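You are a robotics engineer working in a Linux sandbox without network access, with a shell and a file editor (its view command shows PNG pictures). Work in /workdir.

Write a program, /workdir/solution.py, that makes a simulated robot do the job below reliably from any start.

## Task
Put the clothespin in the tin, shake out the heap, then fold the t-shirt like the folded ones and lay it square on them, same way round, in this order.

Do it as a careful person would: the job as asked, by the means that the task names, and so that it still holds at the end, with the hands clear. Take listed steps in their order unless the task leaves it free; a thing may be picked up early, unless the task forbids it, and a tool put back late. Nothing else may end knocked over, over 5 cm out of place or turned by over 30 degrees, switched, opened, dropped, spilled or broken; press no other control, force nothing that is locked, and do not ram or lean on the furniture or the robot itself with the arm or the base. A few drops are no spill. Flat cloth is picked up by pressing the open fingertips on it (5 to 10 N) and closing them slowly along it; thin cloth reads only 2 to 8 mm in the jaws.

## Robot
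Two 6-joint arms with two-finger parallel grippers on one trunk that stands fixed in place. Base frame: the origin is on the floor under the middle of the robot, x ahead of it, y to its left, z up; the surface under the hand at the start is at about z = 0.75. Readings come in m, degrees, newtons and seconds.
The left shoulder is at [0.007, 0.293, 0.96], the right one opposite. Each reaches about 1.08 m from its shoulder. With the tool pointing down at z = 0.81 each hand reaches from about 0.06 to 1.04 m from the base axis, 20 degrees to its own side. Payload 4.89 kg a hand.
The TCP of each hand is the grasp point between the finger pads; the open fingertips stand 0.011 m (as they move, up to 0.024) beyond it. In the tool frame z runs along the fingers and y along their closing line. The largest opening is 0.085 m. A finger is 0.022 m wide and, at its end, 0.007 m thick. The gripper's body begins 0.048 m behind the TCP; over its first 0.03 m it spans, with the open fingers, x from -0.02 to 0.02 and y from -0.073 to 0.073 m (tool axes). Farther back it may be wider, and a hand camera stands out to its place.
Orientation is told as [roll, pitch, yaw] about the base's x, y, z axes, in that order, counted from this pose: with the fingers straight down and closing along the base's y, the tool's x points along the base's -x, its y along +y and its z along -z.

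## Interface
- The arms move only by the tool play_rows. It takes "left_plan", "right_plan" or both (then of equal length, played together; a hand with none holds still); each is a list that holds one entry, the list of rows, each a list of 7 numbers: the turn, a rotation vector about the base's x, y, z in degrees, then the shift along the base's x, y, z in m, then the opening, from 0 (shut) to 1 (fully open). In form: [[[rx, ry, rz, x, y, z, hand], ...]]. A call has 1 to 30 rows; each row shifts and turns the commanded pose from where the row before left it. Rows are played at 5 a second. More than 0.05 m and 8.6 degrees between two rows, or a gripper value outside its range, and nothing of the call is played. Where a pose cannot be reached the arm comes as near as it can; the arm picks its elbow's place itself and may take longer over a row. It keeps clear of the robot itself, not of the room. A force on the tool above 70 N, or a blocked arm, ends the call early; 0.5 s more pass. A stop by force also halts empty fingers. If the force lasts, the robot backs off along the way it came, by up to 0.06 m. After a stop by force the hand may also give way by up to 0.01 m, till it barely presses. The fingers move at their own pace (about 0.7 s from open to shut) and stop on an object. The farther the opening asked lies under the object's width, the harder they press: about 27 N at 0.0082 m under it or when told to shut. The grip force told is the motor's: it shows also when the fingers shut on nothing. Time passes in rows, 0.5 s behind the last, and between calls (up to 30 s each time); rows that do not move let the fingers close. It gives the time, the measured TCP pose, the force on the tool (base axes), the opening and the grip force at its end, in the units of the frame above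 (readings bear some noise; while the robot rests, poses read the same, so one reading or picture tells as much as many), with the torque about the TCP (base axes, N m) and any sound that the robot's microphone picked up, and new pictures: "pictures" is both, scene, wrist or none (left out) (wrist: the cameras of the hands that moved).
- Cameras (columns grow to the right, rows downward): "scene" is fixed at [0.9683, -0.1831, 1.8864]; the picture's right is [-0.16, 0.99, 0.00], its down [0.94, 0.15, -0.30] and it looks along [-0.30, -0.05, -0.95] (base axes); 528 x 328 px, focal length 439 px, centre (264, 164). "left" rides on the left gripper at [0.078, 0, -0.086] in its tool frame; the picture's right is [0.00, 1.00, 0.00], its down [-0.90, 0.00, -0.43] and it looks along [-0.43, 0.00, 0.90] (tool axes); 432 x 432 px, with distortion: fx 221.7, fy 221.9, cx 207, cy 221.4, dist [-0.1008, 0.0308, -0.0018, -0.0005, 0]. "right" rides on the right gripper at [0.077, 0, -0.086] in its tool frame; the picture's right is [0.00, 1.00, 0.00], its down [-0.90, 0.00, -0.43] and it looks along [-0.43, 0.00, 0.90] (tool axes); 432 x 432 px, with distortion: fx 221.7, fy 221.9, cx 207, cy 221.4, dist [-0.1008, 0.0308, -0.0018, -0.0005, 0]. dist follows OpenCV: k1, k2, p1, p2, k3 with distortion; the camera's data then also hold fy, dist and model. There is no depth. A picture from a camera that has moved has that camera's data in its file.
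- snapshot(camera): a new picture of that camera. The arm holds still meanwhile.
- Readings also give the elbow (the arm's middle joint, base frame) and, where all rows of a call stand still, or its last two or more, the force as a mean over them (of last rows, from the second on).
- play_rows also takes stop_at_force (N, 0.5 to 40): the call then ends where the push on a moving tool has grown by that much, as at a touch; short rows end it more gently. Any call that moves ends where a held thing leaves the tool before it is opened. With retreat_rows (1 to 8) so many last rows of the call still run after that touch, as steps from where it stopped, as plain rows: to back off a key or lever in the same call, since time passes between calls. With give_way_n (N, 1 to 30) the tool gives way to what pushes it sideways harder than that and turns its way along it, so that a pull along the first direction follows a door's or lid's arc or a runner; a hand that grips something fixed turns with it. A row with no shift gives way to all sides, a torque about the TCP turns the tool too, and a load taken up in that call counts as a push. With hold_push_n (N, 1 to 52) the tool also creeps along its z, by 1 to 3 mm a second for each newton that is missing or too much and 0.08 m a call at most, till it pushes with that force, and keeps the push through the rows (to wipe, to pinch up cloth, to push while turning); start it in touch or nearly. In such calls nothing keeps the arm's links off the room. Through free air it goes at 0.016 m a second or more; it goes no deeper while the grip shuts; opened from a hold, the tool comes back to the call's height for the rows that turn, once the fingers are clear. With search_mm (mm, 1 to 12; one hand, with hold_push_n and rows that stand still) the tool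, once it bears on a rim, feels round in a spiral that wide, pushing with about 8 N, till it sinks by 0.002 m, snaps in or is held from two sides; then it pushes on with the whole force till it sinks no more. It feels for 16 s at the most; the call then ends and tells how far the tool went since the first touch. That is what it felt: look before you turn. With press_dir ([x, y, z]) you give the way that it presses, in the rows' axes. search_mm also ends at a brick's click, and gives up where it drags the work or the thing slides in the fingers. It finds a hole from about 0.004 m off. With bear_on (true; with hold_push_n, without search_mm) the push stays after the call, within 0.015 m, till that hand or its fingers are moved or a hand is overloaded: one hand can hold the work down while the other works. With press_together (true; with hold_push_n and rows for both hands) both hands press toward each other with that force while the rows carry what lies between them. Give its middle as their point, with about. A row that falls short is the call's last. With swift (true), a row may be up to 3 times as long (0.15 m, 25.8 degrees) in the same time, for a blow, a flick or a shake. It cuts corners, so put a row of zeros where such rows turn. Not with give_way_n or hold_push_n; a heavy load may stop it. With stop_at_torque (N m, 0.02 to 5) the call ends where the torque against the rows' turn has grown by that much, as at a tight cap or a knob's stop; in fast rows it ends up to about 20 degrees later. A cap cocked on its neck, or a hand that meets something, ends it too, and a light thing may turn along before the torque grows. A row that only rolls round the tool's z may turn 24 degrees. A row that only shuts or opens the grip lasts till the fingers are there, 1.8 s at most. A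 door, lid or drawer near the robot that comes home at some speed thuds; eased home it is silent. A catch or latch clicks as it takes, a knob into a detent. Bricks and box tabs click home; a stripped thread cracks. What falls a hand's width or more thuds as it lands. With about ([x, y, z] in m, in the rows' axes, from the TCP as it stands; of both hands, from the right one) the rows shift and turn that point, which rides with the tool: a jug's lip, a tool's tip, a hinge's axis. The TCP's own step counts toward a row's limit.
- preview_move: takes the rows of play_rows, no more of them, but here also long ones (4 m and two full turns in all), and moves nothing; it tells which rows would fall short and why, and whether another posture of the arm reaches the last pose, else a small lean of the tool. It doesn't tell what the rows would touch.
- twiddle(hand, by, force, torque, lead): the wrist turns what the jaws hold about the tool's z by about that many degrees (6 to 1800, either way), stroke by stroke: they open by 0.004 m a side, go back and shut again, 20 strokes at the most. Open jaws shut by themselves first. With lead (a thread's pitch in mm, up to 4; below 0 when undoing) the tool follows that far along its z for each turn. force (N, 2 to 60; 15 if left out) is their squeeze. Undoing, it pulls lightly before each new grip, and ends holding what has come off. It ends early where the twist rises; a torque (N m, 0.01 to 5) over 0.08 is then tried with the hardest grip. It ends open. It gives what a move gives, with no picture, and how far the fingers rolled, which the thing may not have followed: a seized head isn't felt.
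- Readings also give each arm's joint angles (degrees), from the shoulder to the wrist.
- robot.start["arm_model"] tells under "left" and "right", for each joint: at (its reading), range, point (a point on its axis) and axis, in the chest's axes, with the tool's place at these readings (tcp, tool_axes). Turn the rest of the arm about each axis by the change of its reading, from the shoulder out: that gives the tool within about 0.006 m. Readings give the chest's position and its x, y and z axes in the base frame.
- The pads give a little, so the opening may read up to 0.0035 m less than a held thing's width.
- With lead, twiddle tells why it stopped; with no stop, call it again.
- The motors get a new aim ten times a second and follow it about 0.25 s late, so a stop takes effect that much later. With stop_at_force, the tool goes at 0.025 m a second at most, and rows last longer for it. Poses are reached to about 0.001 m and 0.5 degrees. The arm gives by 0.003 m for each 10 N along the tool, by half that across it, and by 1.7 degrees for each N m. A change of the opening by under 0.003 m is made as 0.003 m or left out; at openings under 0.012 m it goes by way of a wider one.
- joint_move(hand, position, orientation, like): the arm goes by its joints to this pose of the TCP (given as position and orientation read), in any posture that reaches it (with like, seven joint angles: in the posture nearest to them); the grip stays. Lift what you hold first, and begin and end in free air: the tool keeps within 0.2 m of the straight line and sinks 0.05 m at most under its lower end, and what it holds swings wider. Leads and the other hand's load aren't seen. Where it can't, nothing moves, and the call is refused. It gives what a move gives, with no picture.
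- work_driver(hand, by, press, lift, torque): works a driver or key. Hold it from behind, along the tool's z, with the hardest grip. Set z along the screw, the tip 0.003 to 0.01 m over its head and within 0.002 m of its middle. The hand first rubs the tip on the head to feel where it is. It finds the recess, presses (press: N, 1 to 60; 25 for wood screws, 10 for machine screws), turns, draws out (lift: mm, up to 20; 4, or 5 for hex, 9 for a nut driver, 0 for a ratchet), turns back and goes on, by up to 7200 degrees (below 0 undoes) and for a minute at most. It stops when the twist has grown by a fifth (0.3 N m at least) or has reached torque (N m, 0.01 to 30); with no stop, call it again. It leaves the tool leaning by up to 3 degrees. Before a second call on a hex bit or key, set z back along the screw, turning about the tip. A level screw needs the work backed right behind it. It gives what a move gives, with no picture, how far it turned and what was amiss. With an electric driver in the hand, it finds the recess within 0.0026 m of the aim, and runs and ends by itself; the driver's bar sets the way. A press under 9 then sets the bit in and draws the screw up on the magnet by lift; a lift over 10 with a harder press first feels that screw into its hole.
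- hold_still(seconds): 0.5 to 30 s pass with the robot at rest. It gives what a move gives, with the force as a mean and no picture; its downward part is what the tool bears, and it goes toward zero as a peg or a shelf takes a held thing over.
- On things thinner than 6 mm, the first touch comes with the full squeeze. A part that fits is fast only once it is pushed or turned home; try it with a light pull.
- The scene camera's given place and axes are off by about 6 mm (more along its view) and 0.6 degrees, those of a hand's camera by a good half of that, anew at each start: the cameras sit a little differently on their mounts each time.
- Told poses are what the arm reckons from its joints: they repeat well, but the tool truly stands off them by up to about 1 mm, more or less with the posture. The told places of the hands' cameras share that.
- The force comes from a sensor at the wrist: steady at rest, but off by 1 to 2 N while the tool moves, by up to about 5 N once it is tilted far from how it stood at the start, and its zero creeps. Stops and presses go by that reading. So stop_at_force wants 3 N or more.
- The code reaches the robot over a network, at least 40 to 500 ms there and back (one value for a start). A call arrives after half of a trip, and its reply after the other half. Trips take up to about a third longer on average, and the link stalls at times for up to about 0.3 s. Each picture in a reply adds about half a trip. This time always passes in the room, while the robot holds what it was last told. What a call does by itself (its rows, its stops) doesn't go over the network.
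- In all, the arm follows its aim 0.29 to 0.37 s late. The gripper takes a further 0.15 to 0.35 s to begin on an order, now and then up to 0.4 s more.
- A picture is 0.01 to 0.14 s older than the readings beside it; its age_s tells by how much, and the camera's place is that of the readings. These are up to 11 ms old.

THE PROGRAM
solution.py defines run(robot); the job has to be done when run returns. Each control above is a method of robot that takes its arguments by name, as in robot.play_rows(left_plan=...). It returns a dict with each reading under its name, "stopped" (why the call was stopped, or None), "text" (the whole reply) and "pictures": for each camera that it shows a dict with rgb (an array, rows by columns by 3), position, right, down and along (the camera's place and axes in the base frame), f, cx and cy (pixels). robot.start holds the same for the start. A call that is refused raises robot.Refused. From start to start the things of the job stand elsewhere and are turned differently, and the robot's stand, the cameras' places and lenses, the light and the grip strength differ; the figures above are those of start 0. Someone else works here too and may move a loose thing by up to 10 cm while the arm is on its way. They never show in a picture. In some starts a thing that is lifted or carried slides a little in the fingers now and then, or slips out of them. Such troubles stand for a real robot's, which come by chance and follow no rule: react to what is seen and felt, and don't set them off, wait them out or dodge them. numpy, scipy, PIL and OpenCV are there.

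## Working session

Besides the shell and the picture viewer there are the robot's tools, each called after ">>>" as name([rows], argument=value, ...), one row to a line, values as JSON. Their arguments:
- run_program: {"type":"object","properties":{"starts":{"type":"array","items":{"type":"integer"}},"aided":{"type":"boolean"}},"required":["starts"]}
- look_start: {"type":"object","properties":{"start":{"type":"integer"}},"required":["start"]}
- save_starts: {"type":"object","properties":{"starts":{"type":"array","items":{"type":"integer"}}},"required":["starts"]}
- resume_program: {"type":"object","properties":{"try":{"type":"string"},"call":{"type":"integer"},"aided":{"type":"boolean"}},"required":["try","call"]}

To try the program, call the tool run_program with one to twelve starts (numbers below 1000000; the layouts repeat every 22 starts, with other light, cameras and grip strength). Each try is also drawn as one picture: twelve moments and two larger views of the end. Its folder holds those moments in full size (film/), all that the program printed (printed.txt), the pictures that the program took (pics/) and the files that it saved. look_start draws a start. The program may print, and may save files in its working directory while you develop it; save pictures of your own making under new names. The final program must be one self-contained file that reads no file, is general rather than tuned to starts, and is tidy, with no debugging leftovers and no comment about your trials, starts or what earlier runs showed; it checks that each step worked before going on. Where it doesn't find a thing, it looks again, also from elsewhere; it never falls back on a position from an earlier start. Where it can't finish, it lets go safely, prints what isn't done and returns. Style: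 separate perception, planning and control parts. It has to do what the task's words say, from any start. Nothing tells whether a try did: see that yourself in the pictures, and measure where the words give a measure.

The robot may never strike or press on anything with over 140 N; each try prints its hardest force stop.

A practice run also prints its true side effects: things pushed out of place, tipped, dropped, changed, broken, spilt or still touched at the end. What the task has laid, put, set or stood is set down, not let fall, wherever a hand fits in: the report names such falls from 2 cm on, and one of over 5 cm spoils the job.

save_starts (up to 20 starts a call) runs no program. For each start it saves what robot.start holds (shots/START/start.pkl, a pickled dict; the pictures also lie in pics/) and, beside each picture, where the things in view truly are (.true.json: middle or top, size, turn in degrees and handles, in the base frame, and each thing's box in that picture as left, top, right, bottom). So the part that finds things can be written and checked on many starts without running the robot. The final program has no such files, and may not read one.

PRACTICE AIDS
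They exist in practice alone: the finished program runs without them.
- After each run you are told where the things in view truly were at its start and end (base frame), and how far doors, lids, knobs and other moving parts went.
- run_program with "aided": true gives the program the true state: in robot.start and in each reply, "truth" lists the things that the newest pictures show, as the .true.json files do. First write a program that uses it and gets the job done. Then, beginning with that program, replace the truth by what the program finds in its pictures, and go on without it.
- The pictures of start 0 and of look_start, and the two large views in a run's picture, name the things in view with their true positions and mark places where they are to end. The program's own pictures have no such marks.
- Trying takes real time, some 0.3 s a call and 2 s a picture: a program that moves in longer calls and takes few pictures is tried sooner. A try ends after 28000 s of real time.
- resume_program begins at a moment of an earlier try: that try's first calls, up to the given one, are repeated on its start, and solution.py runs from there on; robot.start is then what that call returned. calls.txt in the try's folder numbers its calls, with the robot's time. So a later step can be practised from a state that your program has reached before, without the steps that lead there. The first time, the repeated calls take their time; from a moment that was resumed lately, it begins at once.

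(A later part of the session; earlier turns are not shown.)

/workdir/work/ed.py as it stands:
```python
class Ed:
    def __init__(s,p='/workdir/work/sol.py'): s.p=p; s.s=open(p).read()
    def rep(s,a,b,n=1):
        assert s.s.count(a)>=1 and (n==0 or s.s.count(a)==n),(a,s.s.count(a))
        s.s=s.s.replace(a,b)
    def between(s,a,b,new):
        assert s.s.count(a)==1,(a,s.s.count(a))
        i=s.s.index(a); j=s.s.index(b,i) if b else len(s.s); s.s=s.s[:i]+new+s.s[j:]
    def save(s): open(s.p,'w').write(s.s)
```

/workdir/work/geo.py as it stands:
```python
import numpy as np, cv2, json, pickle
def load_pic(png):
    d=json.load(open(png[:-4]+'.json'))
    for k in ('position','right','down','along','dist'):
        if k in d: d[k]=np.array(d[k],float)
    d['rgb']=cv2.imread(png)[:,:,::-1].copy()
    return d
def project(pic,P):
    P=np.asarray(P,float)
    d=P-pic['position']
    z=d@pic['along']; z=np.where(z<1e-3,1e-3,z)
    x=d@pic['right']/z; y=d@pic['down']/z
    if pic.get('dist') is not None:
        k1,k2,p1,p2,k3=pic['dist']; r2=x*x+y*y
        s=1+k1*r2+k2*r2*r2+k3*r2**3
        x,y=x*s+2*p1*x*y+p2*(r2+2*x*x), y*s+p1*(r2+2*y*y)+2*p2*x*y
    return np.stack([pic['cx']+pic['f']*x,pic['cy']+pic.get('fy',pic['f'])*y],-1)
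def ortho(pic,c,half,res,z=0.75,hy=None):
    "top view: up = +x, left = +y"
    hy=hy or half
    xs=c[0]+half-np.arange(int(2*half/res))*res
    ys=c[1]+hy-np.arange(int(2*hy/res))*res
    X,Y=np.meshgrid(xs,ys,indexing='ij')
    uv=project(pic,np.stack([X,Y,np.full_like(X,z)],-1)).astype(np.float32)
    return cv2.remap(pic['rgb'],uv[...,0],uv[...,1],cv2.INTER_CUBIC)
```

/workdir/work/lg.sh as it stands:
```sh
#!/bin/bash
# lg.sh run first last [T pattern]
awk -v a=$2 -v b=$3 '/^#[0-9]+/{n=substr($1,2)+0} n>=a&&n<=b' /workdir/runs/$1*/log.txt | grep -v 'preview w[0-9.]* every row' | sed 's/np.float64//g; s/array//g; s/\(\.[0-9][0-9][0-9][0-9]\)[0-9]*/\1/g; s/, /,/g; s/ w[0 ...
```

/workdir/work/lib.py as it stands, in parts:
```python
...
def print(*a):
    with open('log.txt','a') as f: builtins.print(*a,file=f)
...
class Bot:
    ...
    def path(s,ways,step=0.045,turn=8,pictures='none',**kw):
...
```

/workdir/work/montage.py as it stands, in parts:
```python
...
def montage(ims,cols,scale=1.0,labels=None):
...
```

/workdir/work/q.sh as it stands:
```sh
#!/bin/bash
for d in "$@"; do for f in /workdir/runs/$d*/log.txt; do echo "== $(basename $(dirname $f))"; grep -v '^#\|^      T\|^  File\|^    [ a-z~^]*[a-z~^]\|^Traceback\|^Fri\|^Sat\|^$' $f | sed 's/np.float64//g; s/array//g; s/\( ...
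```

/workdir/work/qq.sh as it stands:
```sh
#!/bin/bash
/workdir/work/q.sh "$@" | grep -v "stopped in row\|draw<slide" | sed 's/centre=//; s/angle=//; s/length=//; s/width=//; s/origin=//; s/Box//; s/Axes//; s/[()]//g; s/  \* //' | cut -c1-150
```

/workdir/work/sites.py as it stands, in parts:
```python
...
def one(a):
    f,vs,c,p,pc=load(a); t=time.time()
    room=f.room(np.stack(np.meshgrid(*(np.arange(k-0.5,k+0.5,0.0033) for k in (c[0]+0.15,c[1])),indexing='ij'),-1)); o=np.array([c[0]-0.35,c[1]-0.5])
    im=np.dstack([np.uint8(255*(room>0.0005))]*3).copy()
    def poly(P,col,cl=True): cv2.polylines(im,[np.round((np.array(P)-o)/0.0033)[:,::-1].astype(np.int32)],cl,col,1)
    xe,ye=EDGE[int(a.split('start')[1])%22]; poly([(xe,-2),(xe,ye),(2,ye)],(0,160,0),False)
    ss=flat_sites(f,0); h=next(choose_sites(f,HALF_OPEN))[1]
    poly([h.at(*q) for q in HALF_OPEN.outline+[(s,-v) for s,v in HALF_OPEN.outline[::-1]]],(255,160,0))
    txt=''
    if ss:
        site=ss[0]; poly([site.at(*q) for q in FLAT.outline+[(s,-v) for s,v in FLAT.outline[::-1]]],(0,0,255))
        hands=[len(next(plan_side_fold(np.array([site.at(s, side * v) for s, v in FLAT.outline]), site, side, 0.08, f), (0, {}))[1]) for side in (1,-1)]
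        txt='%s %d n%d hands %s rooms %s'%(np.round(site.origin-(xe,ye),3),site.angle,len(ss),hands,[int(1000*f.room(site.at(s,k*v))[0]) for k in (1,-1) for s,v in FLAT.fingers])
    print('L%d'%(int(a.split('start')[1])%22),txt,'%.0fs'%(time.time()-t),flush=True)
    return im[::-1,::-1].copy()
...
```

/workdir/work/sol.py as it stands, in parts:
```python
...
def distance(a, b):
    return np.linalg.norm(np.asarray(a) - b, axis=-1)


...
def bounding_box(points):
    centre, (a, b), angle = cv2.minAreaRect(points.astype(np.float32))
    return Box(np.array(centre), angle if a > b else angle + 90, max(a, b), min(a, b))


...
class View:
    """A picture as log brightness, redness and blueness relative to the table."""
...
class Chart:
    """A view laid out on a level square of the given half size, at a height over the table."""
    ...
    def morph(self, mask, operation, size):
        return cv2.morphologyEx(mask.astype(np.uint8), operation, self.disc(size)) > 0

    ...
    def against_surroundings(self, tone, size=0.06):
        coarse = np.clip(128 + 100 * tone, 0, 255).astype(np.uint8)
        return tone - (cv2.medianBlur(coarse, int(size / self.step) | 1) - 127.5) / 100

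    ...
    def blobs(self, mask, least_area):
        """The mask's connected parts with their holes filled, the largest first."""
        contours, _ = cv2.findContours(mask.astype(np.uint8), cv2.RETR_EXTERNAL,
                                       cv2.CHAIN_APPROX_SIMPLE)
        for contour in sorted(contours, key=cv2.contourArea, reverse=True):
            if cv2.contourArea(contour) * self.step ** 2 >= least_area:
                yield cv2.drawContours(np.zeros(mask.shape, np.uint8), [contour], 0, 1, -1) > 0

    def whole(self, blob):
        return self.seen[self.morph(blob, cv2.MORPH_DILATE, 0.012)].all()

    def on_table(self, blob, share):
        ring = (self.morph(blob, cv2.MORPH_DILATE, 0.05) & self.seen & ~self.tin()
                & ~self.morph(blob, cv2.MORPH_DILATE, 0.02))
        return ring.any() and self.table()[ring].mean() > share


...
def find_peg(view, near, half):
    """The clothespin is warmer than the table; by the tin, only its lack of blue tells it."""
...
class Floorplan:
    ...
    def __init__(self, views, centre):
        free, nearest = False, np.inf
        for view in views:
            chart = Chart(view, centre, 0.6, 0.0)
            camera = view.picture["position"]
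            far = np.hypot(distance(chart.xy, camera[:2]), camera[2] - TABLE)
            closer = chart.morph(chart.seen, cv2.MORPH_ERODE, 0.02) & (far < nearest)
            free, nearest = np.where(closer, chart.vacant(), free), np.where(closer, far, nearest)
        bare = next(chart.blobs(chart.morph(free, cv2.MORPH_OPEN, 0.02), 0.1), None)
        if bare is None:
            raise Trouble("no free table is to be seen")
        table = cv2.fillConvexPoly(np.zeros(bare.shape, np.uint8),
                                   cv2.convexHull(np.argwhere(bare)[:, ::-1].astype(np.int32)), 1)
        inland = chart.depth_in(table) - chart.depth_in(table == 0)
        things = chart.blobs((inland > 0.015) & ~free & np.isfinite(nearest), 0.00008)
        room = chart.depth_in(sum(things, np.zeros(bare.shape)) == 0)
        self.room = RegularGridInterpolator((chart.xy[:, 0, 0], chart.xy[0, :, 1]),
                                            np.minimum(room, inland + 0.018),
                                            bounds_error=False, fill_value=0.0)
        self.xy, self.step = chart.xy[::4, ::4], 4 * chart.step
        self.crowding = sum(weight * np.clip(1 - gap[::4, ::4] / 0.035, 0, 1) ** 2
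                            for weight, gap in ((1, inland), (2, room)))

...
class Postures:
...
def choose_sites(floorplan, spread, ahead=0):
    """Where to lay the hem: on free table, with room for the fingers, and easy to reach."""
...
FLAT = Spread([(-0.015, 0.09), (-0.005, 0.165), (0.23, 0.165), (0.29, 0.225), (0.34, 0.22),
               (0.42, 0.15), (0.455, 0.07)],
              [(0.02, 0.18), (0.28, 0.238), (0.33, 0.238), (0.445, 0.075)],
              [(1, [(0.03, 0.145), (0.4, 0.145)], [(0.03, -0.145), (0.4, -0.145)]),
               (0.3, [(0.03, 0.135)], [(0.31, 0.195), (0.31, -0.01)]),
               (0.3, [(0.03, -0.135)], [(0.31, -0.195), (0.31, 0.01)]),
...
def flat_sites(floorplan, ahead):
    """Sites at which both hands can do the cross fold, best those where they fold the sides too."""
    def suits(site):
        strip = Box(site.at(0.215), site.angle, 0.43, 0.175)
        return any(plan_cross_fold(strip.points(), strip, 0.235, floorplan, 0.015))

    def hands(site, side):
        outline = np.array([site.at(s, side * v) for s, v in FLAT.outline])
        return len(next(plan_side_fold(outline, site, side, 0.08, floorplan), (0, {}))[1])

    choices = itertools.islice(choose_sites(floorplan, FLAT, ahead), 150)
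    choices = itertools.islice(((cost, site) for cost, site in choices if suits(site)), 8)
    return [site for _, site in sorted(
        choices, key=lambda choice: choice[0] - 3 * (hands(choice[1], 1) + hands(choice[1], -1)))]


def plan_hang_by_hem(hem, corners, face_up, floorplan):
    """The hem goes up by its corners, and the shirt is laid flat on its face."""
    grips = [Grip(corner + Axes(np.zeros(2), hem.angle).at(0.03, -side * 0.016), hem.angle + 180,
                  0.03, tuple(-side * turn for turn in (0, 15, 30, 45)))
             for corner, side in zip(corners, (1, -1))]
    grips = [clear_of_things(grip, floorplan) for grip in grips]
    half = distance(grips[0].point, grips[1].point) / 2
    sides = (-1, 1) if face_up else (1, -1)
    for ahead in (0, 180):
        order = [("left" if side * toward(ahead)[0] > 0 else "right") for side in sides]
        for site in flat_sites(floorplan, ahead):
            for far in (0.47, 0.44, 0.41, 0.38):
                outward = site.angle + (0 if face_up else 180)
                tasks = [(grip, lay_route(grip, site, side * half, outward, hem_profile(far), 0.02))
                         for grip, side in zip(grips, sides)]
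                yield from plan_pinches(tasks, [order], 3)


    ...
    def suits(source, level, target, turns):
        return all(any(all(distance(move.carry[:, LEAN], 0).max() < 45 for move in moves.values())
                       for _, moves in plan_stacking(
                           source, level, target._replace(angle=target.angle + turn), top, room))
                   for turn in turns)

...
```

```bash
cd /workdir/work; python3 - <<'E'
from ed import Ed
e=Ed()
e.between("    choices = itertools.islice(choose_sites(floorplan, FLAT, ahead), 150)","def plan_hang_by_hem",'''    waiting = []
    for rank, (cost, site) in zip(range(200), choose_sites(floorplan, FLAT, ahead)):
        while waiting and waiting[0][0] <= cost:
            yield heapq.heappop(waiting)[2]
        if suits(site):
            heapq.heappush(waiting, (cost + 3 * (4 - hands(site, 1) - hands(site, -1)), rank, site))
    yield from (site for *_, site in sorted(waiting))


''')
e.rep("        for site in flat_sites(floorplan, ahead):\n","        for site in itertools.islice(flat_sites(floorplan, ahead), 8):\n")
e.rep("np.minimum(room, inland + 0.018)","np.minimum(room, inland + 0.012)")
e.save()
s=open('sites.py').read().replace("ss=flat_sites(f,0)","ss=list(itertools.islice(flat_sites(f,0),1))"); open('sites.py','w').write(s)
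E
cd ..; OMP_NUM_THREADS=1 python3 work/sites.py 0 1 9 11 20 4 | sort -V
```

```text
L0 [ 0.045 -0.56 ] 20 n1 hands [2, 2] rooms [23, 103, 57, 39, 29, 78, 101, 82] 10s
L1 [ 0.05  -0.579] 25 n1 hands [1, 1] rooms [16, 113, 70, 51, 30, 94, 120, 61] 72s
L4 [ 0.083 -0.646] 25 n1 hands [2, 2] rooms [52, 110, 64, 28, 23, 30, 54, 127] 8s
L9 [ 0.078 -0.64 ] 25 n1 hands [2, 2] rooms [44, 115, 67, 33, 24, 17, 64, 125] 27s
L11 [ 0.03 -0.55] 10 n1 hands [2, 2] rooms [19, 67, 23, 32, 78, 28, 36, 150] 9s
L20 [ 0.108 -0.606] 15 n1 hands [1, 2] rooms [82, 64, 50, 19, 20, 6, 34, 93] 225s
```

```bash
cd /workdir/work; python3 - <<'E'
from ed import Ed
e=Ed()
e.rep("""        while waiting and waiting[0][0] <= cost:
""","""        cost += 0.1 * rank
        while waiting and waiting[0][0] <= cost:
""")
e.save()
E
```

```text
(no output)
```

>>> run_program(starts=[264,287,267,290,273,306,297,307], aided=true)

```text
start 264: the program ran to its end; ended at 522 s after 300 calls; force stops 0; side effects: none; picture: runs/054_start264/film.png
truly, at the start (base frame, m): clothespin middle [0.696, -0.314, 0.758], turned -82.0 degrees; peg tin top [0.913, -0.587, 0.754], turned -97.0 degrees; blue t-shirt middle [0.653, 0.151, 0.782], its own corners (two of the hem, then the upper outer ends) [[0.658, 0.072, 0.751], [0.649, 0.144, 0.751], [0.751, 0.201, 0.751], [0.576, 0.095, 0.751]], the middle of its top edge [0.675, 0.235, 0.755], 20% lying open; folded t-shirt middle [0.696, -0.597, 0.781], turned -87.0 degrees; folded t-shirt middle [0.696, -0.605, 0.76], turned -90.0 degrees; tin middle [0.913, -0.587, 0.767], turned -97.0 degrees
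truly, at the end (base frame, m): clothespin middle [0.91, -0.587, 0.762], turned -96.0 degrees; peg tin top [0.913, -0.587, 0.754], turned -97.0 degrees; blue t-shirt middle [0.777, -0.224, 0.759], its own corners (two of the hem, then the upper outer ends) [[0.617, -0.408, 0.767], [0.586, -0.22, 0.765], [0.84, -0.091, 0.769], [0.938, -0.329, 0.751]], the middle of its top edge [0.926, -0.12, 0.752], 65% lying open

start 287: the program ran to its end; ended at 203 s after 188 calls; force stops 0; side effects: none; picture: runs/054_start287/film.png
truly, at the start (base frame, m): clothespin middle [0.676, -0.416, 0.758], turned 114.0 degrees; peg tin top [0.867, -0.736, 0.754], turned -91.0 degrees; blue t-shirt middle [0.644, -0.066, 0.782], its own corners (two of the hem, then the upper outer ends) [[0.648, -0.145, 0.751], [0.64, -0.073, 0.751], [0.742, -0.017, 0.751], [0.567, -0.121, 0.751]], the middle of its top edge [0.667, 0.018, 0.755], 21% lying open; sponge middle [0.82, 0.05, 0.766]; folded t-shirt middle [0.66, -0.756, 0.781], turned -89.0 degrees; folded t-shirt middle [0.659, -0.765, 0.76], turned -92.0 degrees; pencil middle [0.9, -0.04, 0.754], turned -2.0 degrees
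truly, at the end (base frame, m): clothespin middle [0.676, -0.416, 0.758], turned 114.0 degrees; peg tin top [0.867, -0.736, 0.754], turned -91.0 degrees; blue t-shirt middle [0.644, -0.066, 0.782], its own corners (two of the hem, then the upper outer ends) [[0.648, -0.145, 0.751], [0.64, -0.073, 0.751], [0.742, -0.017, 0.751], [0.567, -0.121, 0.751]], the middle of its top edge [0.667, 0.018, 0.755], 21% lying open

start 267: the program ran to its end; ended at 256 s after 191 calls; force stops 0; side effects: none; picture: runs/054_start267/film.png
truly, at the start (base frame, m): clothespin middle [0.339, -0.027, 0.758], turned -178.0 degrees; peg tin top [0.568, -0.342, 0.754], turned -79.0 degrees; blue t-shirt middle [0.319, 0.332, 0.782], its own corners (two of the hem, then the upper outer ends) [[0.346, 0.257, 0.751], [0.318, 0.325, 0.751], [0.4, 0.407, 0.751], [0.261, 0.258, 0.751]], the middle of its top edge [0.317, 0.419, 0.755], 21% lying open; sponge middle [0.52, 0.45, 0.766]; pencil middle [0.6, 0.36, 0.754], turned -2.0 degrees; rose stem middle [0.63, 0.305, 0.752], turned 2.0 degrees; paper offcut middle [0.651, 0.433, 0.75], its own corners [[0.631, 0.44, 0.75], [0.647, 0.403, 0.75], [0.65, 0.402, 0.75], [0.67, 0.458, 0.75]], 100% lying open; rose stem middle [0.63, 0.27, 0.752], turned 0.0 degrees; paper square middle [0.72, 0.16, 0.751], its own corners [[0.667, 0.206, 0.75], [0.674, 0.107, 0.751], [0.773, 0.113, 0.75], [0.766, 0.213, 0.751]], 100% lying open; paper calyx middle [0.86, -0.04, 0.766], its own corners [[0.838, -0.019, 0.75], [0.834, -0.054, 0.75], [0.865, -0.07, 0.75], [0.873, -0.013, 0.75]], 100% lying open; glue dish middle [0.86, 0.045, 0.768], turned -90.0 degrees; paper offcut middle [0.757, 0.412, 0.75], its own corners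 [[0.727, 0.401, 0.75], [0.729, 0.398, 0.75], [0.77, 0.396, 0.75], [0.773, 0.439, 0.75]], 100% lying open; wide three-petal cone middle [0.732, -0.304, 0.768], its own corners [[0.697, -0.27, 0.766], [0.704, -0.343, 0.759], [0.723, -0.343, 0.78], [0.758, -0.298, 0.753]], 49% lying open; tin middle [0.568, -0.342, 0.767], turned -79.0 degrees; flattened three-petal cone middle [0.809, -0.214, 0.762], its own corners [[0.801, -0.193, 0.751], [0.774, -0.242, 0.75], [0.86, -0.258, 0.755], [0.805, -0.192, 0.753]], 62% lying open
truly, at the end (base frame, m): clothespin middle [0.572, -0.345, 0.762], turned 101.0 degrees; peg tin top [0.568, -0.342, 0.754], turned -79.0 degrees; blue t-shirt middle [0.357, -0.377, 0.805], its own corners (two of the hem, then the upper outer ends) [[0.429, -0.319, 0.806], [0.444, -0.38, 0.803], [0.372, -0.408, 0.807], [0.365, -0.337, 0.806]], the middle of its top edge [0.469, -0.368, 0.791], 27% lying open; sponge middle [0.52, 0.45, 0.766]; tin middle [0.568, -0.342, 0.767], turned -79.0 degrees; pencil middle [0.6, 0.36, 0.754], turned -2.0 degrees; folded t-shirt middle [0.353, -0.368, 0.781], turned -79.0 degrees; paper offcut middle [0.651, 0.433, 0.75], its own corners [[0.631, 0.44, 0.75], [0.647, 0.403, 0.75], [0.65, 0.402, 0.75], [0.67, 0.458, 0.75]], 100% lying open; rose stem middle [0.63, 0.305, 0.752], turned 2.0 degrees; folded t-shirt middle [0.356, -0.362, 0.76], turned -81.0 degrees; rose stem middle [0.63, 0.27, 0.752], turned 0.0 degrees; narrow three-petal cone middle [0.729, -0.386, 0.777], its own corners [[0.703, -0.357, 0.752], [0.717, -0.424, 0.752], [0.754, -0.414, 0.752], [0.759, -0.359, 0.751]], 67% lying open; wide three-petal cone middle [0.732, -0.304, 0.768], its own corners [[0.697, -0.27, 0.766], [0.704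, -0.343, 0.759], [0.723, -0.343, 0.78], [0.758, -0.298, 0.753]], 49% lying open; paper offcut middle [0.757, 0.412, 0.75], its own corners [[0.727, 0.401, 0.75], [0.729, 0.398, 0.75], [0.77, 0.396, 0.75], [0.773, 0.439, 0.75]], 100% lying open; wide two-petal cone middle [0.796, -0.436, 0.761], its own corners [[0.766, -0.428, 0.773], [0.786, -0.463, 0.751], [0.797, -0.47, 0.765], [0.814, -0.421, 0.754]], 47% lying open; paper offcut middle [0.808, 0.366, 0.75], its own corners [[0.783, 0.384, 0.75], [0.817, 0.335, 0.75], [0.82, 0.337, 0.75], [0.825, 0.378, 0.75]], 100% lying open
truly, parts that move: glue nozzle turns from 0 (shut) to 120 (open) degrees: 120 at the start, 120 to 120 on the way, 120 at the end; glue gun switch slides from 0 (shut) to 9 (open) mm: 0 at the start, 0 to 0 on the way, 0 at the end; hot glue stick slides from 0 (shut) to 70 (open) mm: 0 at the start, 0 to 0 on the way, 0 at the end; glue gun trigger slides from 0 (shut) to 12 (open) mm: -0 at the start, -0 to -0 on the way, -0 at the end

start 290: the program ran to its end; ended at 290 s after 182 calls; force stops 0; side effects: none; picture: runs/054_start290/film.png
truly, at the start (base frame, m): clothespin middle [0.363, 0.117, 0.758], turned 118.0 degrees; peg tin top [0.554, -0.137, 0.754], turned -88.0 degrees; blue t-shirt middle [0.297, 0.602, 0.782], its own corners (two of the hem, then the upper outer ends) [[0.306, 0.524, 0.751], [0.293, 0.595, 0.751], [0.392, 0.657, 0.751], [0.223, 0.543, 0.751]], the middle of its top edge [0.315, 0.687, 0.755], 21% lying open; tin middle [0.554, -0.137, 0.767], turned -88.0 degrees; wide three-petal cone middle [0.732, -0.104, 0.768], its own corners [[0.697, -0.07, 0.766], [0.705, -0.143, 0.759], [0.723, -0.143, 0.78], [0.758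, -0.098, 0.753]], 49% lying open; sponge middle [0.52, 0.65, 0.766]; flattened three-petal cone middle [0.809, -0.014, 0.762], its own corners [[0.801, 0.007, 0.751], [0.774, -0.042, 0.75], [0.86, -0.058, 0.755], [0.805, 0.008, 0.753]], 62% lying open; narrow three-petal cone middle [0.729, -0.186, 0.777], its own corners [[0.703, -0.157, 0.752], [0.717, -0.224, 0.752], [0.754, -0.214, 0.752], [0.76, -0.159, 0.751]], 67% lying open; pencil middle [0.6, 0.56, 0.754], turned -2.0 degrees; folded t-shirt middle [0.349, -0.218, 0.781], turned -94.0 degrees; paper calyx middle [0.86, 0.16, 0.766], its own corners [[0.838, 0.181, 0.75], [0.834, 0.146, 0.75], [0.865, 0.13, 0.75], [0.873, 0.187, 0.75]], 100% lying open; rose stem middle [0.63, 0.505, 0.752], turned 2.0 degrees; rose stem middle [0.63, 0.47, 0.752], turned 0.0 degrees; folded t-shirt middle [0.347, -0.231, 0.76], turned -97.0 degrees
truly, at the end (base frame, m): clothespin middle [0.557, -0.143, 0.762], turned 90.0 degrees; peg tin top [0.554, -0.137, 0.754], turned -88.0 degrees; blue t-shirt middle [0.334, -0.225, 0.803], its own corners (two of the hem, then the upper outer ends) [[0.413, -0.189, 0.8], [0.415, -0.265, 0.798], [0.403, -0.223, 0.809], [0.398, -0.252, 0.801]], the middle of its top edge [0.449, -0.239, 0.791], 30% lying open; glue nozzle middle [0.78, -0.545, 0.919], turned to 120.0 degrees (shut 0.0, open 120.0); glue bottle collar middle [0.78, -0.545, 0.9], turned -128.0 degrees; rose stem middle [0.63, 0.47, 0.752], turned 0.0 degrees; rose stem middle [0.63, 0.505, 0.752], turned 2.0 degrees; pencil middle [0.6, 0.56, 0.754], turned -2.0 degrees; paper square middle [0.72, 0.36, 0.751], its own corners [[0.667, 0.406, 0.75], [0.674, 0.307, 0.751], [0.773, 0.313, 0.75], [0.766, 0.413,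 0.751]], 100% lying open; folded t-shirt middle [0.334, -0.21, 0.781], turned -95.0 degrees; glue bottle middle [0.78, -0.545, 0.827], turned -128.0 degrees; sponge middle [0.52, 0.65, 0.766]; tin middle [0.554, -0.137, 0.767], turned -88.0 degrees; folded t-shirt middle [0.334, -0.217, 0.76], turned -96.0 degrees; narrow three-petal cone middle [0.729, -0.186, 0.777], its own corners [[0.703, -0.157, 0.752], [0.717, -0.224, 0.752], [0.754, -0.214, 0.752], [0.76, -0.159, 0.751]], 67% lying open; paper bud middle [0.82, -0.369, 0.754], its own corners [[0.804, -0.358, 0.755], [0.802, -0.372, 0.755], [0.835, -0.375, 0.752], [0.836, -0.371, 0.752]], 100% lying open
truly, parts that move: glue nozzle turns from 0 (shut) to 120 (open) degrees: 120 at the start, 120 to 120 on the way, 120 at the end

start 273: the program ran to its end; ended at 308 s after 157 calls; force stops 0; side effects: none; picture: runs/054_start273/film.png
truly, at the start (base frame, m): clothespin middle [0.488, 0.305, 0.758], turned 102.0 degrees; peg tin top [0.711, 0.053, 0.754], turned -91.0 degrees; blue t-shirt middle [0.479, 0.763, 0.782], its own corners (two of the hem, then the upper outer ends) [[0.478, 0.683, 0.751], [0.475, 0.756, 0.751], [0.581, 0.805, 0.751], [0.399, 0.713, 0.751]], the middle of its top edge [0.507, 0.845, 0.755], 20% lying open; folded t-shirt middle [0.506, -0.065, 0.781], turned -85.0 degrees; folded t-shirt middle [0.508, -0.071, 0.76], turned -87.0 degrees; tin middle [0.711, 0.053, 0.767], turned -91.0 degrees; wide three-petal cone middle [0.882, 0.046, 0.768], its own corners [[0.847, 0.08, 0.766], [0.855, 0.007, 0.759], [0.873, 0.007, 0.78], [0.908, 0.052, 0.753]], 49% lying open; sponge middle [0.67, 0.8, 0.766]; narrow three-petal cone middle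 [0.879, -0.036, 0.777], its own corners [[0.853, -0.007, 0.752], [0.867, -0.074, 0.752], [0.904, -0.064, 0.752], [0.91, -0.009, 0.751]], 67% lying open; pencil middle [0.75, 0.71, 0.754], turned -2.0 degrees
truly, at the end (base frame, m): clothespin middle [0.711, 0.044, 0.762], turned 90.0 degrees; peg tin top [0.711, 0.053, 0.754], turned -91.0 degrees; blue t-shirt middle [0.495, -0.068, 0.804], its own corners (two of the hem, then the upper outer ends) [[0.586, -0.051, 0.797], [0.559, -0.098, 0.797], [0.503, -0.109, 0.8], [0.572, -0.034, 0.805]], the middle of its top edge [0.609, -0.072, 0.793], 29% lying open; folded t-shirt middle [0.506, -0.065, 0.781], turned -85.0 degrees; folded t-shirt middle [0.508, -0.071, 0.76], turned -87.0 degrees
truly, parts that move: glue nozzle turns from 0 (shut) to 120 (open) degrees: 120 at the start, 120 to 120 on the way, 120 at the end

start 306: the program ran to its end; ended at 690 s after 300 calls; force stops 0; side effects: none; picture: runs/054_start306/film.png
truly, at the start (base frame, m): clothespin middle [0.441, 0.399, 0.758], turned -19.0 degrees; peg tin top [0.664, 0.12, 0.754], turned -93.0 degrees; blue t-shirt middle [0.402, 0.773, 0.782], its own corners (two of the hem, then the upper outer ends) [[0.413, 0.695, 0.751], [0.399, 0.766, 0.751], [0.495, 0.831, 0.751], [0.33, 0.712, 0.751]], the middle of its top edge [0.417, 0.859, 0.755], 21% lying open; folded t-shirt middle [0.447, 0.009, 0.781], turned -83.0 degrees; folded t-shirt middle [0.449, 0.004, 0.76], turned -86.0 degrees; tin middle [0.664, 0.12, 0.767], turned -93.0 degrees
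truly, at the end (base frame, m): clothespin middle [0.669, 0.12, 0.762], turned -93.0 degrees; peg tin top [0.664, 0.12, 0.754], turned -93.0 degrees; blue t-shirt middle [0.629, 0.379, 0.757], its own corners (two of the hem, then the upper outer ends) [[0.48, 0.176, 0.752], [0.537, 0.473, 0.752], [0.617, 0.528, 0.771], [0.725, 0.301, 0.751]], the middle of its top edge [0.81, 0.424, 0.752], 74% lying open; glue bottle collar middle [0.88, -0.345, 0.9], turned -128.0 degrees; folded t-shirt middle [0.447, 0.009, 0.781], turned -83.0 degrees; folded t-shirt middle [0.449, 0.004, 0.76], turned -86.0 degrees; glue bottle middle [0.88, -0.345, 0.827], turned -128.0 degrees
truly, parts that move: glue nozzle turns from 0 (shut) to 120 (open) degrees: 120 at the start, 120 to 120 on the way, 120 at the end

start 297: the program ran to its end; ended at 291 s after 156 calls; force stops 0; side effects: none; picture: runs/054_start297/film.png
truly, at the start (base frame, m): clothespin middle [0.766, -0.137, 0.758], turned -111.0 degrees; peg tin top [0.962, -0.431, 0.754], turned -93.0 degrees; blue t-shirt middle [0.713, 0.232, 0.782], its own corners (two of the hem, then the upper outer ends) [[0.738, 0.157, 0.751], [0.711, 0.225, 0.751], [0.796, 0.305, 0.751], [0.653, 0.16, 0.751]], the middle of its top edge [0.714, 0.319, 0.755], 21% lying open; folded t-shirt middle [0.748, -0.482, 0.781], turned -85.0 degrees; folded t-shirt middle [0.75, -0.488, 0.76], turned -88.0 degrees; sponge middle [0.92, 0.35, 0.766]
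truly, at the end (base frame, m): clothespin middle [0.959, -0.429, 0.762], turned -93.0 degrees; peg tin top [0.962, -0.431, 0.754], turned -93.0 degrees; blue t-shirt middle [0.734, -0.466, 0.806], its own corners (two of the hem, then the upper outer ends) [[0.794, -0.439, 0.812], [0.802, -0.489, 0.8], [0.752, -0.553, 0.801], [0.743, -0.426, 0.812]], the middle of its top edge [0.853, -0.46, 0.792], 29% lying open; folded t-shirt middle [0.74, -0.463, 0.781], turned -86.0 degrees; folded t-shirt middle [0.743, -0.46, 0.76], turned -87.0 degrees

start 307: the program ran to its end; ended at 582 s after 300 calls; force stops 0; side effects: none; picture: runs/054_start307/film.png
truly, at the start (base frame, m): clothespin middle [0.554, -0.205, 0.758], turned -13.0 degrees; peg tin top [0.769, -0.456, 0.754], turned -90.0 degrees; blue t-shirt middle [0.518, 0.18, 0.782], its own corners (two of the hem, then the upper outer ends) [[0.533, 0.102, 0.751], [0.516, 0.173, 0.751], [0.61, 0.241, 0.751], [0.449, 0.116, 0.751]], the middle of its top edge [0.531, 0.266, 0.755], 21% lying open; folded t-shirt middle [0.553, -0.428, 0.781], turned -86.0 degrees; folded t-shirt middle [0.555, -0.435, 0.76], turned -89.0 degrees; sponge middle [0.72, 0.3, 0.766]; pencil middle [0.8, 0.21, 0.754], turned -2.0 degrees; rose stem middle [0.83, 0.155, 0.752], turned 2.0 degrees; rose stem middle [0.83, 0.12, 0.752], turned 0.0 degrees; tin middle [0.769, -0.456, 0.767], turned -90.0 degrees; paper offcut middle [0.851, 0.283, 0.75], its own corners [[0.831, 0.291, 0.75], [0.847, 0.253, 0.75], [0.85, 0.252, 0.75], [0.87, 0.308, 0.75]], 100% lying open
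truly, at the end (base frame, m): clothespin middle [0.77, -0.457, 0.762], turned -89.0 degrees; peg tin top [0.769, -0.456, 0.754], turned -90.0 degrees; blue t-shirt middle [0.585, -0.102, 0.756], its own corners (two of the hem, then the upper outer ends) [[0.805, 0.029, 0.753], [0.808, -0.165, 0.763], [0.51, -0.157, 0.772], [0.486, 0.045, 0.751]], the middle of its top edge [0.398, -0.136, 0.752], 72% lying open; paper square middle [0.876, -0.005, 0.751], its own corners [[0.838, 0.054, 0.75], [0.816, -0.043, 0.751], [0.914, -0.065, 0.75], [0.936, 0.032, 0.751]], 100% lying open; rose stem middle [0.83, 0.12, 0.752], turned 0.0 degrees; rose stem middle [0.83, 0.155, 0.752], turned 2.0 degrees; pencil middle [0.8, 0.21, 0.754], turned -2.0 degrees; paper square middle [1.045, 0.01, 0.75], its own corners [[0.992, 0.056, 0.75], [0.999, -0.043, 0.75], [1.098, -0.036, 0.75], [1.091, 0.063, 0.75]], 100% lying open; paper offcut middle [0.851, 0.283, 0.75], its own corners [[0.831, 0.291, 0.75], [0.847, 0.253, 0.75], [0.85, 0.252, 0.75], [0.87, 0.308, 0.75]], 100% lying open; sponge middle [0.72, 0.3, 0.766]; glue dish middle [1.06, -0.105, 0.768], turned -90.0 degrees; paper offcut middle [0.956, 0.262, 0.75], its own corners [[0.927, 0.251, 0.75], [0.929, 0.248, 0.75], [0.97, 0.246, 0.75], [0.973, 0.289, 0.75]], 100% lying open; paper offcut middle [1.008, 0.216, 0.75], its own corners [[0.983, 0.235, 0.75], [1.017, 0.185, 0.75], [1.02, 0.187, 0.75], [1.025, 0.228, 0.75]], 100% lying open; paper calyx middle [1.06, -0.19, 0.766], its own corners [[1.038, -0.169, 0.75], [1.034, -0.204, 0.75], [1.065, -0.219, 0.75], [1.073, -0.163, 0.75]], 100% lying open; scrap bowl middle [1.18, 0.09, 0.775], turned -90.0 degrees; bud vase middle [1.19, -0.05, 0.82], turned -90.0 degrees
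```

```bash
cd /workdir; for s in 264 287 306 307; do bash work/qq.sh 054_start$s | head -22; done
```

```text
== 054_start264
pile [ 0.69 , -0.596], 3.691, 0.230, 0.191 0.041
area 0.029 hem None
area 0.090 hem [ 0.641, -0.301], 8
body [ 0.764, -0.288], 6.285, 0.268, 0.318 1.057 False
area 0.139 hem [ 0.593, -0.292], 20
body [ 0.786, -0.219], 19.983, 0.417, 0.322 1.033 False
bulge -0.003
bulge -0.012
strip [ 0.779, -0.217], 17.921, 0.425, 0.154 0.982
packet [ 0.633, -0.26 ], -160.132, 0.219, 0.159 0.971 0.003 1.340
pile [ 0.69 , -0.595], 3.813, 0.229, 0.191
packet [ 0.701, -0.152], 2.726, 0.215, 0.156 0.989 0.003 1.504
pile [ 0.67 , -0.402], 7.958, 0.229, 0.191
packet [ 0.674, -0.404], 5.985, 0.216, 0.166 0.983 0.003 1.061
misfit 0.019
trouble: the t-shirt does not lie neatly on the pile
packet [ 0.673, -0.404], 5.604, 0.214, 0.166 0.985 0.003 1.071
misfit 0.020
trouble: the t-shirt does not lie neatly on the pile
packet [ 0.673, -0.405], 5.612, 0.215, 0.166 0.983 0.003 1.075
misfit 0.020
== 054_start287
trouble: the clothespin does not stay in its place
trouble: the clothespin does not stay in its place
trouble: the clothespin does not stay in its place
trouble: the clothespin does not stay in its place
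trouble: the clothespin does not stay in its place
trouble: the clothespin does not stay in its place
Not done: putting the clothespin in the tin the clothespin does not stay in its place.
Not done: shaking out, folding and stacking the t-shirt.
END Sat Dec 26 02:16:43 2026 wall 231
== 054_start306
pile [0.447, 0.005], 7.851, 0.225, 0.188 0.040
area 0.028 hem None
area 0.035 hem None
area 0.089 hem [0.53 , 0.311], 20
body [0.646, 0.348], 16.821, 0.265, 0.318 1.058 False
area 0.136 hem [0.384, 0.297], 20
body [0.576, 0.369], 21.389, 0.411, 0.317 1.041 False
bulge 0.087
bulge -0.000
bulge 0.125
bulge 0.017
bulge 0.036
bulge 0.047
trouble: a side does not stay folded
area 0.079 hem None
area 0.061 hem None
area 0.067 hem None
area 0.070 hem None
area 0.096 hem [0.519, 0.328], 10
body [0.655, 0.356], 7.566, 0.304, 0.340 0.934 False
area 0.121 hem [0.451, 0.514], 298
== 054_start307
pile [ 0.551, -0.429], 5.051, 0.223, 0.186 0.040
area 0.028 hem None
area 0.090 hem [ 0.518, -0.168], 20
body [ 0.633, -0.126], 19.470, 0.267, 0.315 1.066 False
area 0.136 hem [ 0.429, -0.133], 358
body [ 0.633, -0.129], 360.868, 0.414, 0.315 1.040 False
bulge -0.003
bulge -0.000
strip [ 0.631, -0.13 ], 361.862, 0.419, 0.165 1.008
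      > left hand out of reach, approached as far as the arm can: row 8 row 8: joint 3 at its end 1 is at the shoulder; short by 0.019 m and 0.0 degre
trouble: the hands were held up
      > left hand out of reach, approached as far as the arm can: row 3 row 3: joint 3 at its end 1 is at the shoulder; short by 0.01 m and 0.0 degree
area 0.071 hem None
area 0.068 hem None
area 0.068 hem None
area 0.056 hem None
area 0.078 hem [ 0.49 , -0.096], 4
body [ 0.62 , -0.112], -5.734, 0.286, 0.291 0.939 False
area 0.094 hem [ 0.431, -0.137], 0
area 0.079 hem [ 0.512, -0.107], 6
body [ 0.618, -0.09 ], 8.834, 0.263, 0.287 1.049 False
```

```bash
cd /workdir; for s in 267 290 273 297; do bash work/qq.sh 054_start$s | head -30; done; python3 work/paper.py 054
```

```text
== 054_start267
trouble: the fingers missed the clothespin
pile [ 0.352, -0.38 ], 9.620, 0.226, 0.188 0.042
area 0.029 hem None
area 0.092 hem [ 0.339, -0.046], 4
body [ 0.466, -0.038], 3.730, 0.272, 0.319 1.061 False
area 0.136 hem [ 0.268, -0.063], 10
body [ 0.471, -0.033], 8.293, 0.413, 0.318 1.037 False
bulge -0.007
bulge 0.001
strip [ 0.468, -0.036], 9.615, 0.424, 0.168 0.991
packet [ 0.333, -0.056], -171.605, 0.209, 0.170 0.986 0.002 0.745
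pile [ 0.352, -0.38 ], 9.673, 0.225, 0.187
packet [0.369, 0.07 ], 10.653, 0.211, 0.172 0.971 0.002 0.701
pile [ 0.337, -0.191], 14.647, 0.224, 0.188
packet [ 0.347, -0.195], 13.599, 0.206, 0.178 0.978 0.003 0.770
misfit 0.019
END Sat Dec 26 02:36:12 2026 wall 1398
== 054_start290
pile [ 0.348, -0.222], -3.477, 0.221, 0.184 0.041
area 0.029 hem None
area 0.042 hem None
area 0.117 hem [0.346, 0.106], 20
body [0.511, 0.167], 19.689, 0.362, 0.317 1.023 True
area 0.144 hem [0.687, 0.109], 170
body [0.486, 0.142], 170.267, 0.427, 0.311 1.084 False
bulge -0.007
bulge 0.006
strip [0.489, 0.146], 172.067, 0.428, 0.170 1.002
packet [0.62 , 0.127], -10.425, 0.217, 0.182 0.957 0.002 0.531
pile [ 0.349, -0.223], -3.233, 0.222, 0.185
packet [0.618, 0.13 ], -5.192, 0.216, 0.184 0.961 0.002 0.475
pile [ 0.341, -0.186], 4.422, 0.223, 0.185
packet [ 0.35 , -0.198], 2.755, 0.210, 0.189 0.982 0.009 0.673
misfit 0.017
END Sat Dec 26 02:36:57 2026 wall 1405
== 054_start273
pile [ 0.497, -0.065], 6.072, 0.229, 0.191 0.041
area 0.029 hem None
area 0.034 hem None
area 0.089 hem [0.437, 0.369], 348
body [0.557, 0.341], 347.604, 0.266, 0.319 1.058 False
area 0.134 hem [0.429, 0.219], 26
body [0.613, 0.308], 26.168, 0.410, 0.319 1.023 False
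bulge -0.004
bulge -0.004
strip [0.607, 0.306], 26.461, 0.425, 0.169 0.990
packet [0.483, 0.235], -152.032, 0.219, 0.188 0.968 0.004 0.434
pile [ 0.498, -0.065], 5.931, 0.229, 0.192
packet [0.507, 0.238], 9.315, 0.219, 0.184 0.971 0.005 0.421
pile [ 0.498, -0.065], 5.779, 0.229, 0.192
packet [ 0.492, -0.066], 5.750, 0.220, 0.194 0.958 0.006 0.512
misfit 0.010
END Sat Dec 26 02:38:03 2026 wall 1471
== 054_start297
pile [ 0.742, -0.48 ], 5.336, 0.228, 0.190 0.041
area 0.029 hem None
area 0.090 hem [ 0.684, -0.13 ], 4
body [ 0.81 , -0.125], 2.544, 0.271, 0.318 1.041 False
area 0.137 hem [ 0.646, -0.156], 8
body [ 0.844, -0.121], 9.255, 0.422, 0.320 1.020 False
bulge 0.000
bulge -0.006
strip [ 0.843, -0.116], 9.347, 0.426, 0.170 0.986
packet [ 0.699, -0.139], -169.768, 0.220, 0.180 0.987 0.004 0.430
pile [ 0.742, -0.479], 5.195, 0.228, 0.191
packet [ 0.752, -0.07 ], 6.812, 0.223, 0.175 0.977 0.006 0.679
pile [ 0.722, -0.327], 9.203, 0.228, 0.191
packet [ 0.725, -0.324], 9.676, 0.220, 0.182 0.980 0.004 0.361
misfit 0.008
END Sat Dec 26 02:36:46 2026 wall 1439
054_start264 L0 first 0 [0.004 0.003] 3 last 328 [-0.043 -0.005] 7 moved 0.048
054_start267 L3 first 7 [-0.002  0.002] 3 last 194 [-0.004  0.001] 3 moved 0.002
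054_start273 L9 first 0 [-0.006  0.002] 4 last 71 [-0.003  0.001] 4 moved 0.002
054_start290 L4 first 43 [-0.002  0.004] 4 last 184 [-0.002  0.002] 4 moved 0.001
054_start297 L11 first 40 [-0.004 -0.   ] 4 last 44 [0.002 0.006] 4 moved 0.008
054_start306 L20 first 0 [-0.002 -0.003] 4 last 342 [-0.002 -0.01 ] 0 moved 0.007
054_start307 L21 first 40 [-0.003 -0.004] 3 last 258 [-0.017 -0.007] -2 moved 0.014
```

```bash
cd /workdir; W=170 bash work/lg.sh 054_start287 1 22 | head -20; python3 - <<'E'
import sys,glob; sys.path.insert(0,'work')
from geo import *; from montage import montage; import sol
from sol import *
fs=sorted(glob.glob('runs/054_start287/pics/*.png'))[3:9]
ims=[]
for f in fs:
    v=View(load_pic(f),0.085); p=find_peg(v,np.array([0.676,-0.416]),0.2); print(f[-13:],p)
    ch=Chart(v,(0.676,-0.416),0.2,0.01)
    warm = ch.against_surroundings(ch.red - ch.blue) > 0.085
    for b in ch.blobs(ch.morph(warm&ch.seen,cv2.MORPH_CLOSE,0.008),0.0003):
        bx=bounding_box(ch.xy[b])
        if distance(bx.centre,(0.676,-0.416))<0.04: print('   ',bx.centre,'%.3f %.3f'%(bx.length,bx.width),[round(float(t[b].mean()),3) for t in (ch.red,ch.blue,ch.light)],ch.whole(b),ch.on_table(b,0.55))
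    ims.append(cv2.imread(f))
cv2.imwrite('work/o.png',montage(ims[:3],3,1,[f[-13:] for f in fs[:3]]))
E
```

```text
#2 2.9 n6 travel<look<look L [0.52,0.3,1.06] [0,0,0] F[0.8,0.0,0.3] o0.0853 R [0.885,-0.709,0.998] [-4,-2,0] F[0.4,0.2,0.3] o0.0853 
#3 snapshot {'camera': 'right'} view<look<look<locate
#5 7.4 n4 travel<look<look L [0.521,0.299,1.061] [0,0,0] F[-0.5,0.0,0.2] o0.0853 R [0.733,-0.408,0.985] [0,7,0] F[-0.2,-0.1,0.5] o0.0853 
#6 snapshot {'camera': 'right'} view<look<look<locate
#8 11.2 n5 travel<approach<pick_peg L [0.52,0.301,1.06] [0,0,0] F[-0.4,0.1,0.1] o0.0853 R [0.674,-0.414,0.853] [0,0,-64] F[0.3,0.1,0.3] o0.0853 
#9 snapshot {'camera': 'right'} view<pick_peg<put_peg_in_tin
#11 14.1 n5 travel<look<look L [0.52,0.299,1.06] [0,0,0] F[0.4,-0.3,0.6] o0.0853 R [0.742,-0.413,0.986] [0,7,0] F[0.0,0.0,0.1] o0.0853 
#12 snapshot {'camera': 'right'} view<look<look<locate
#14 16.9 n5 travel<approach<pick_peg L [0.52,0.3,1.06] [0,0,0] F[0.1,-0.1,0.7] o0.0853 R [0.674,-0.414,0.854] [0,0,-65] F[0.6,-0.2,0.2] o0.0853 
#15 snapshot {'camera': 'right'} view<pick_peg<put_peg_in_tin
#17 19.7 n5 travel<look<look L [0.52,0.3,1.06] [0,0,0] F[0.3,0.2,0.1] o0.0853 R [0.742,-0.413,0.985] [0,7,0] F[0.1,0.0,-0.1] o0.0853 
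#18 snapshot {'camera': 'right'} view<look<look<locate
#20 22.5 n5 travel<approach<pick_peg L [0.52,0.301,1.06] [0,0,0] F[0.4,0.3,0.2] o0.0853 R [0.674,-0.413,0.853] [0,0,-66] F[0.7,-0.4,0.2] o0.0853 
#21 snapshot {'camera': 'right'} view<pick_peg<put_peg_in_tin
003_right.png None
007_right.png Box(centre=array([ 0.67460001, -0.41320005]), angle=np.float64(117.09497197734876), length=0.08139289170503616, width=0.017888540402054787)
    [ 0.67460001 -0.41320005] 0.081 0.018 [0.07, -0.132, -0.513] True True
010_right.png None
    [ 0.68384486 -0.42863789] 0.052 0.019 [0.058, -0.116, -0.295] True True
014_right.png Box(centre=array([ 0.67374128, -0.41339654]), angle=np.float64(114.62196559086388), length=0.08114739507436752, width=0.021534282714128494)
    [ 0.67374128 -0.41339654] 0.081 0.022 [0.076, -0.135, -0.672] True True
017_right.png None
    [ 0.68379313 -0.42851722] 0.052 0.019 [0.057, -0.109, -0.28] True True
021_right.png Box(centre=array([ 0.67430097, -0.41351333]), angle=np.float64(113.97970250080144), length=0.08027017116546631, width=0.020277870818972588)
    [ 0.67430097 -0.41351333] 0.080 0.020 [0.077, -0.14, -0.677] True True
```

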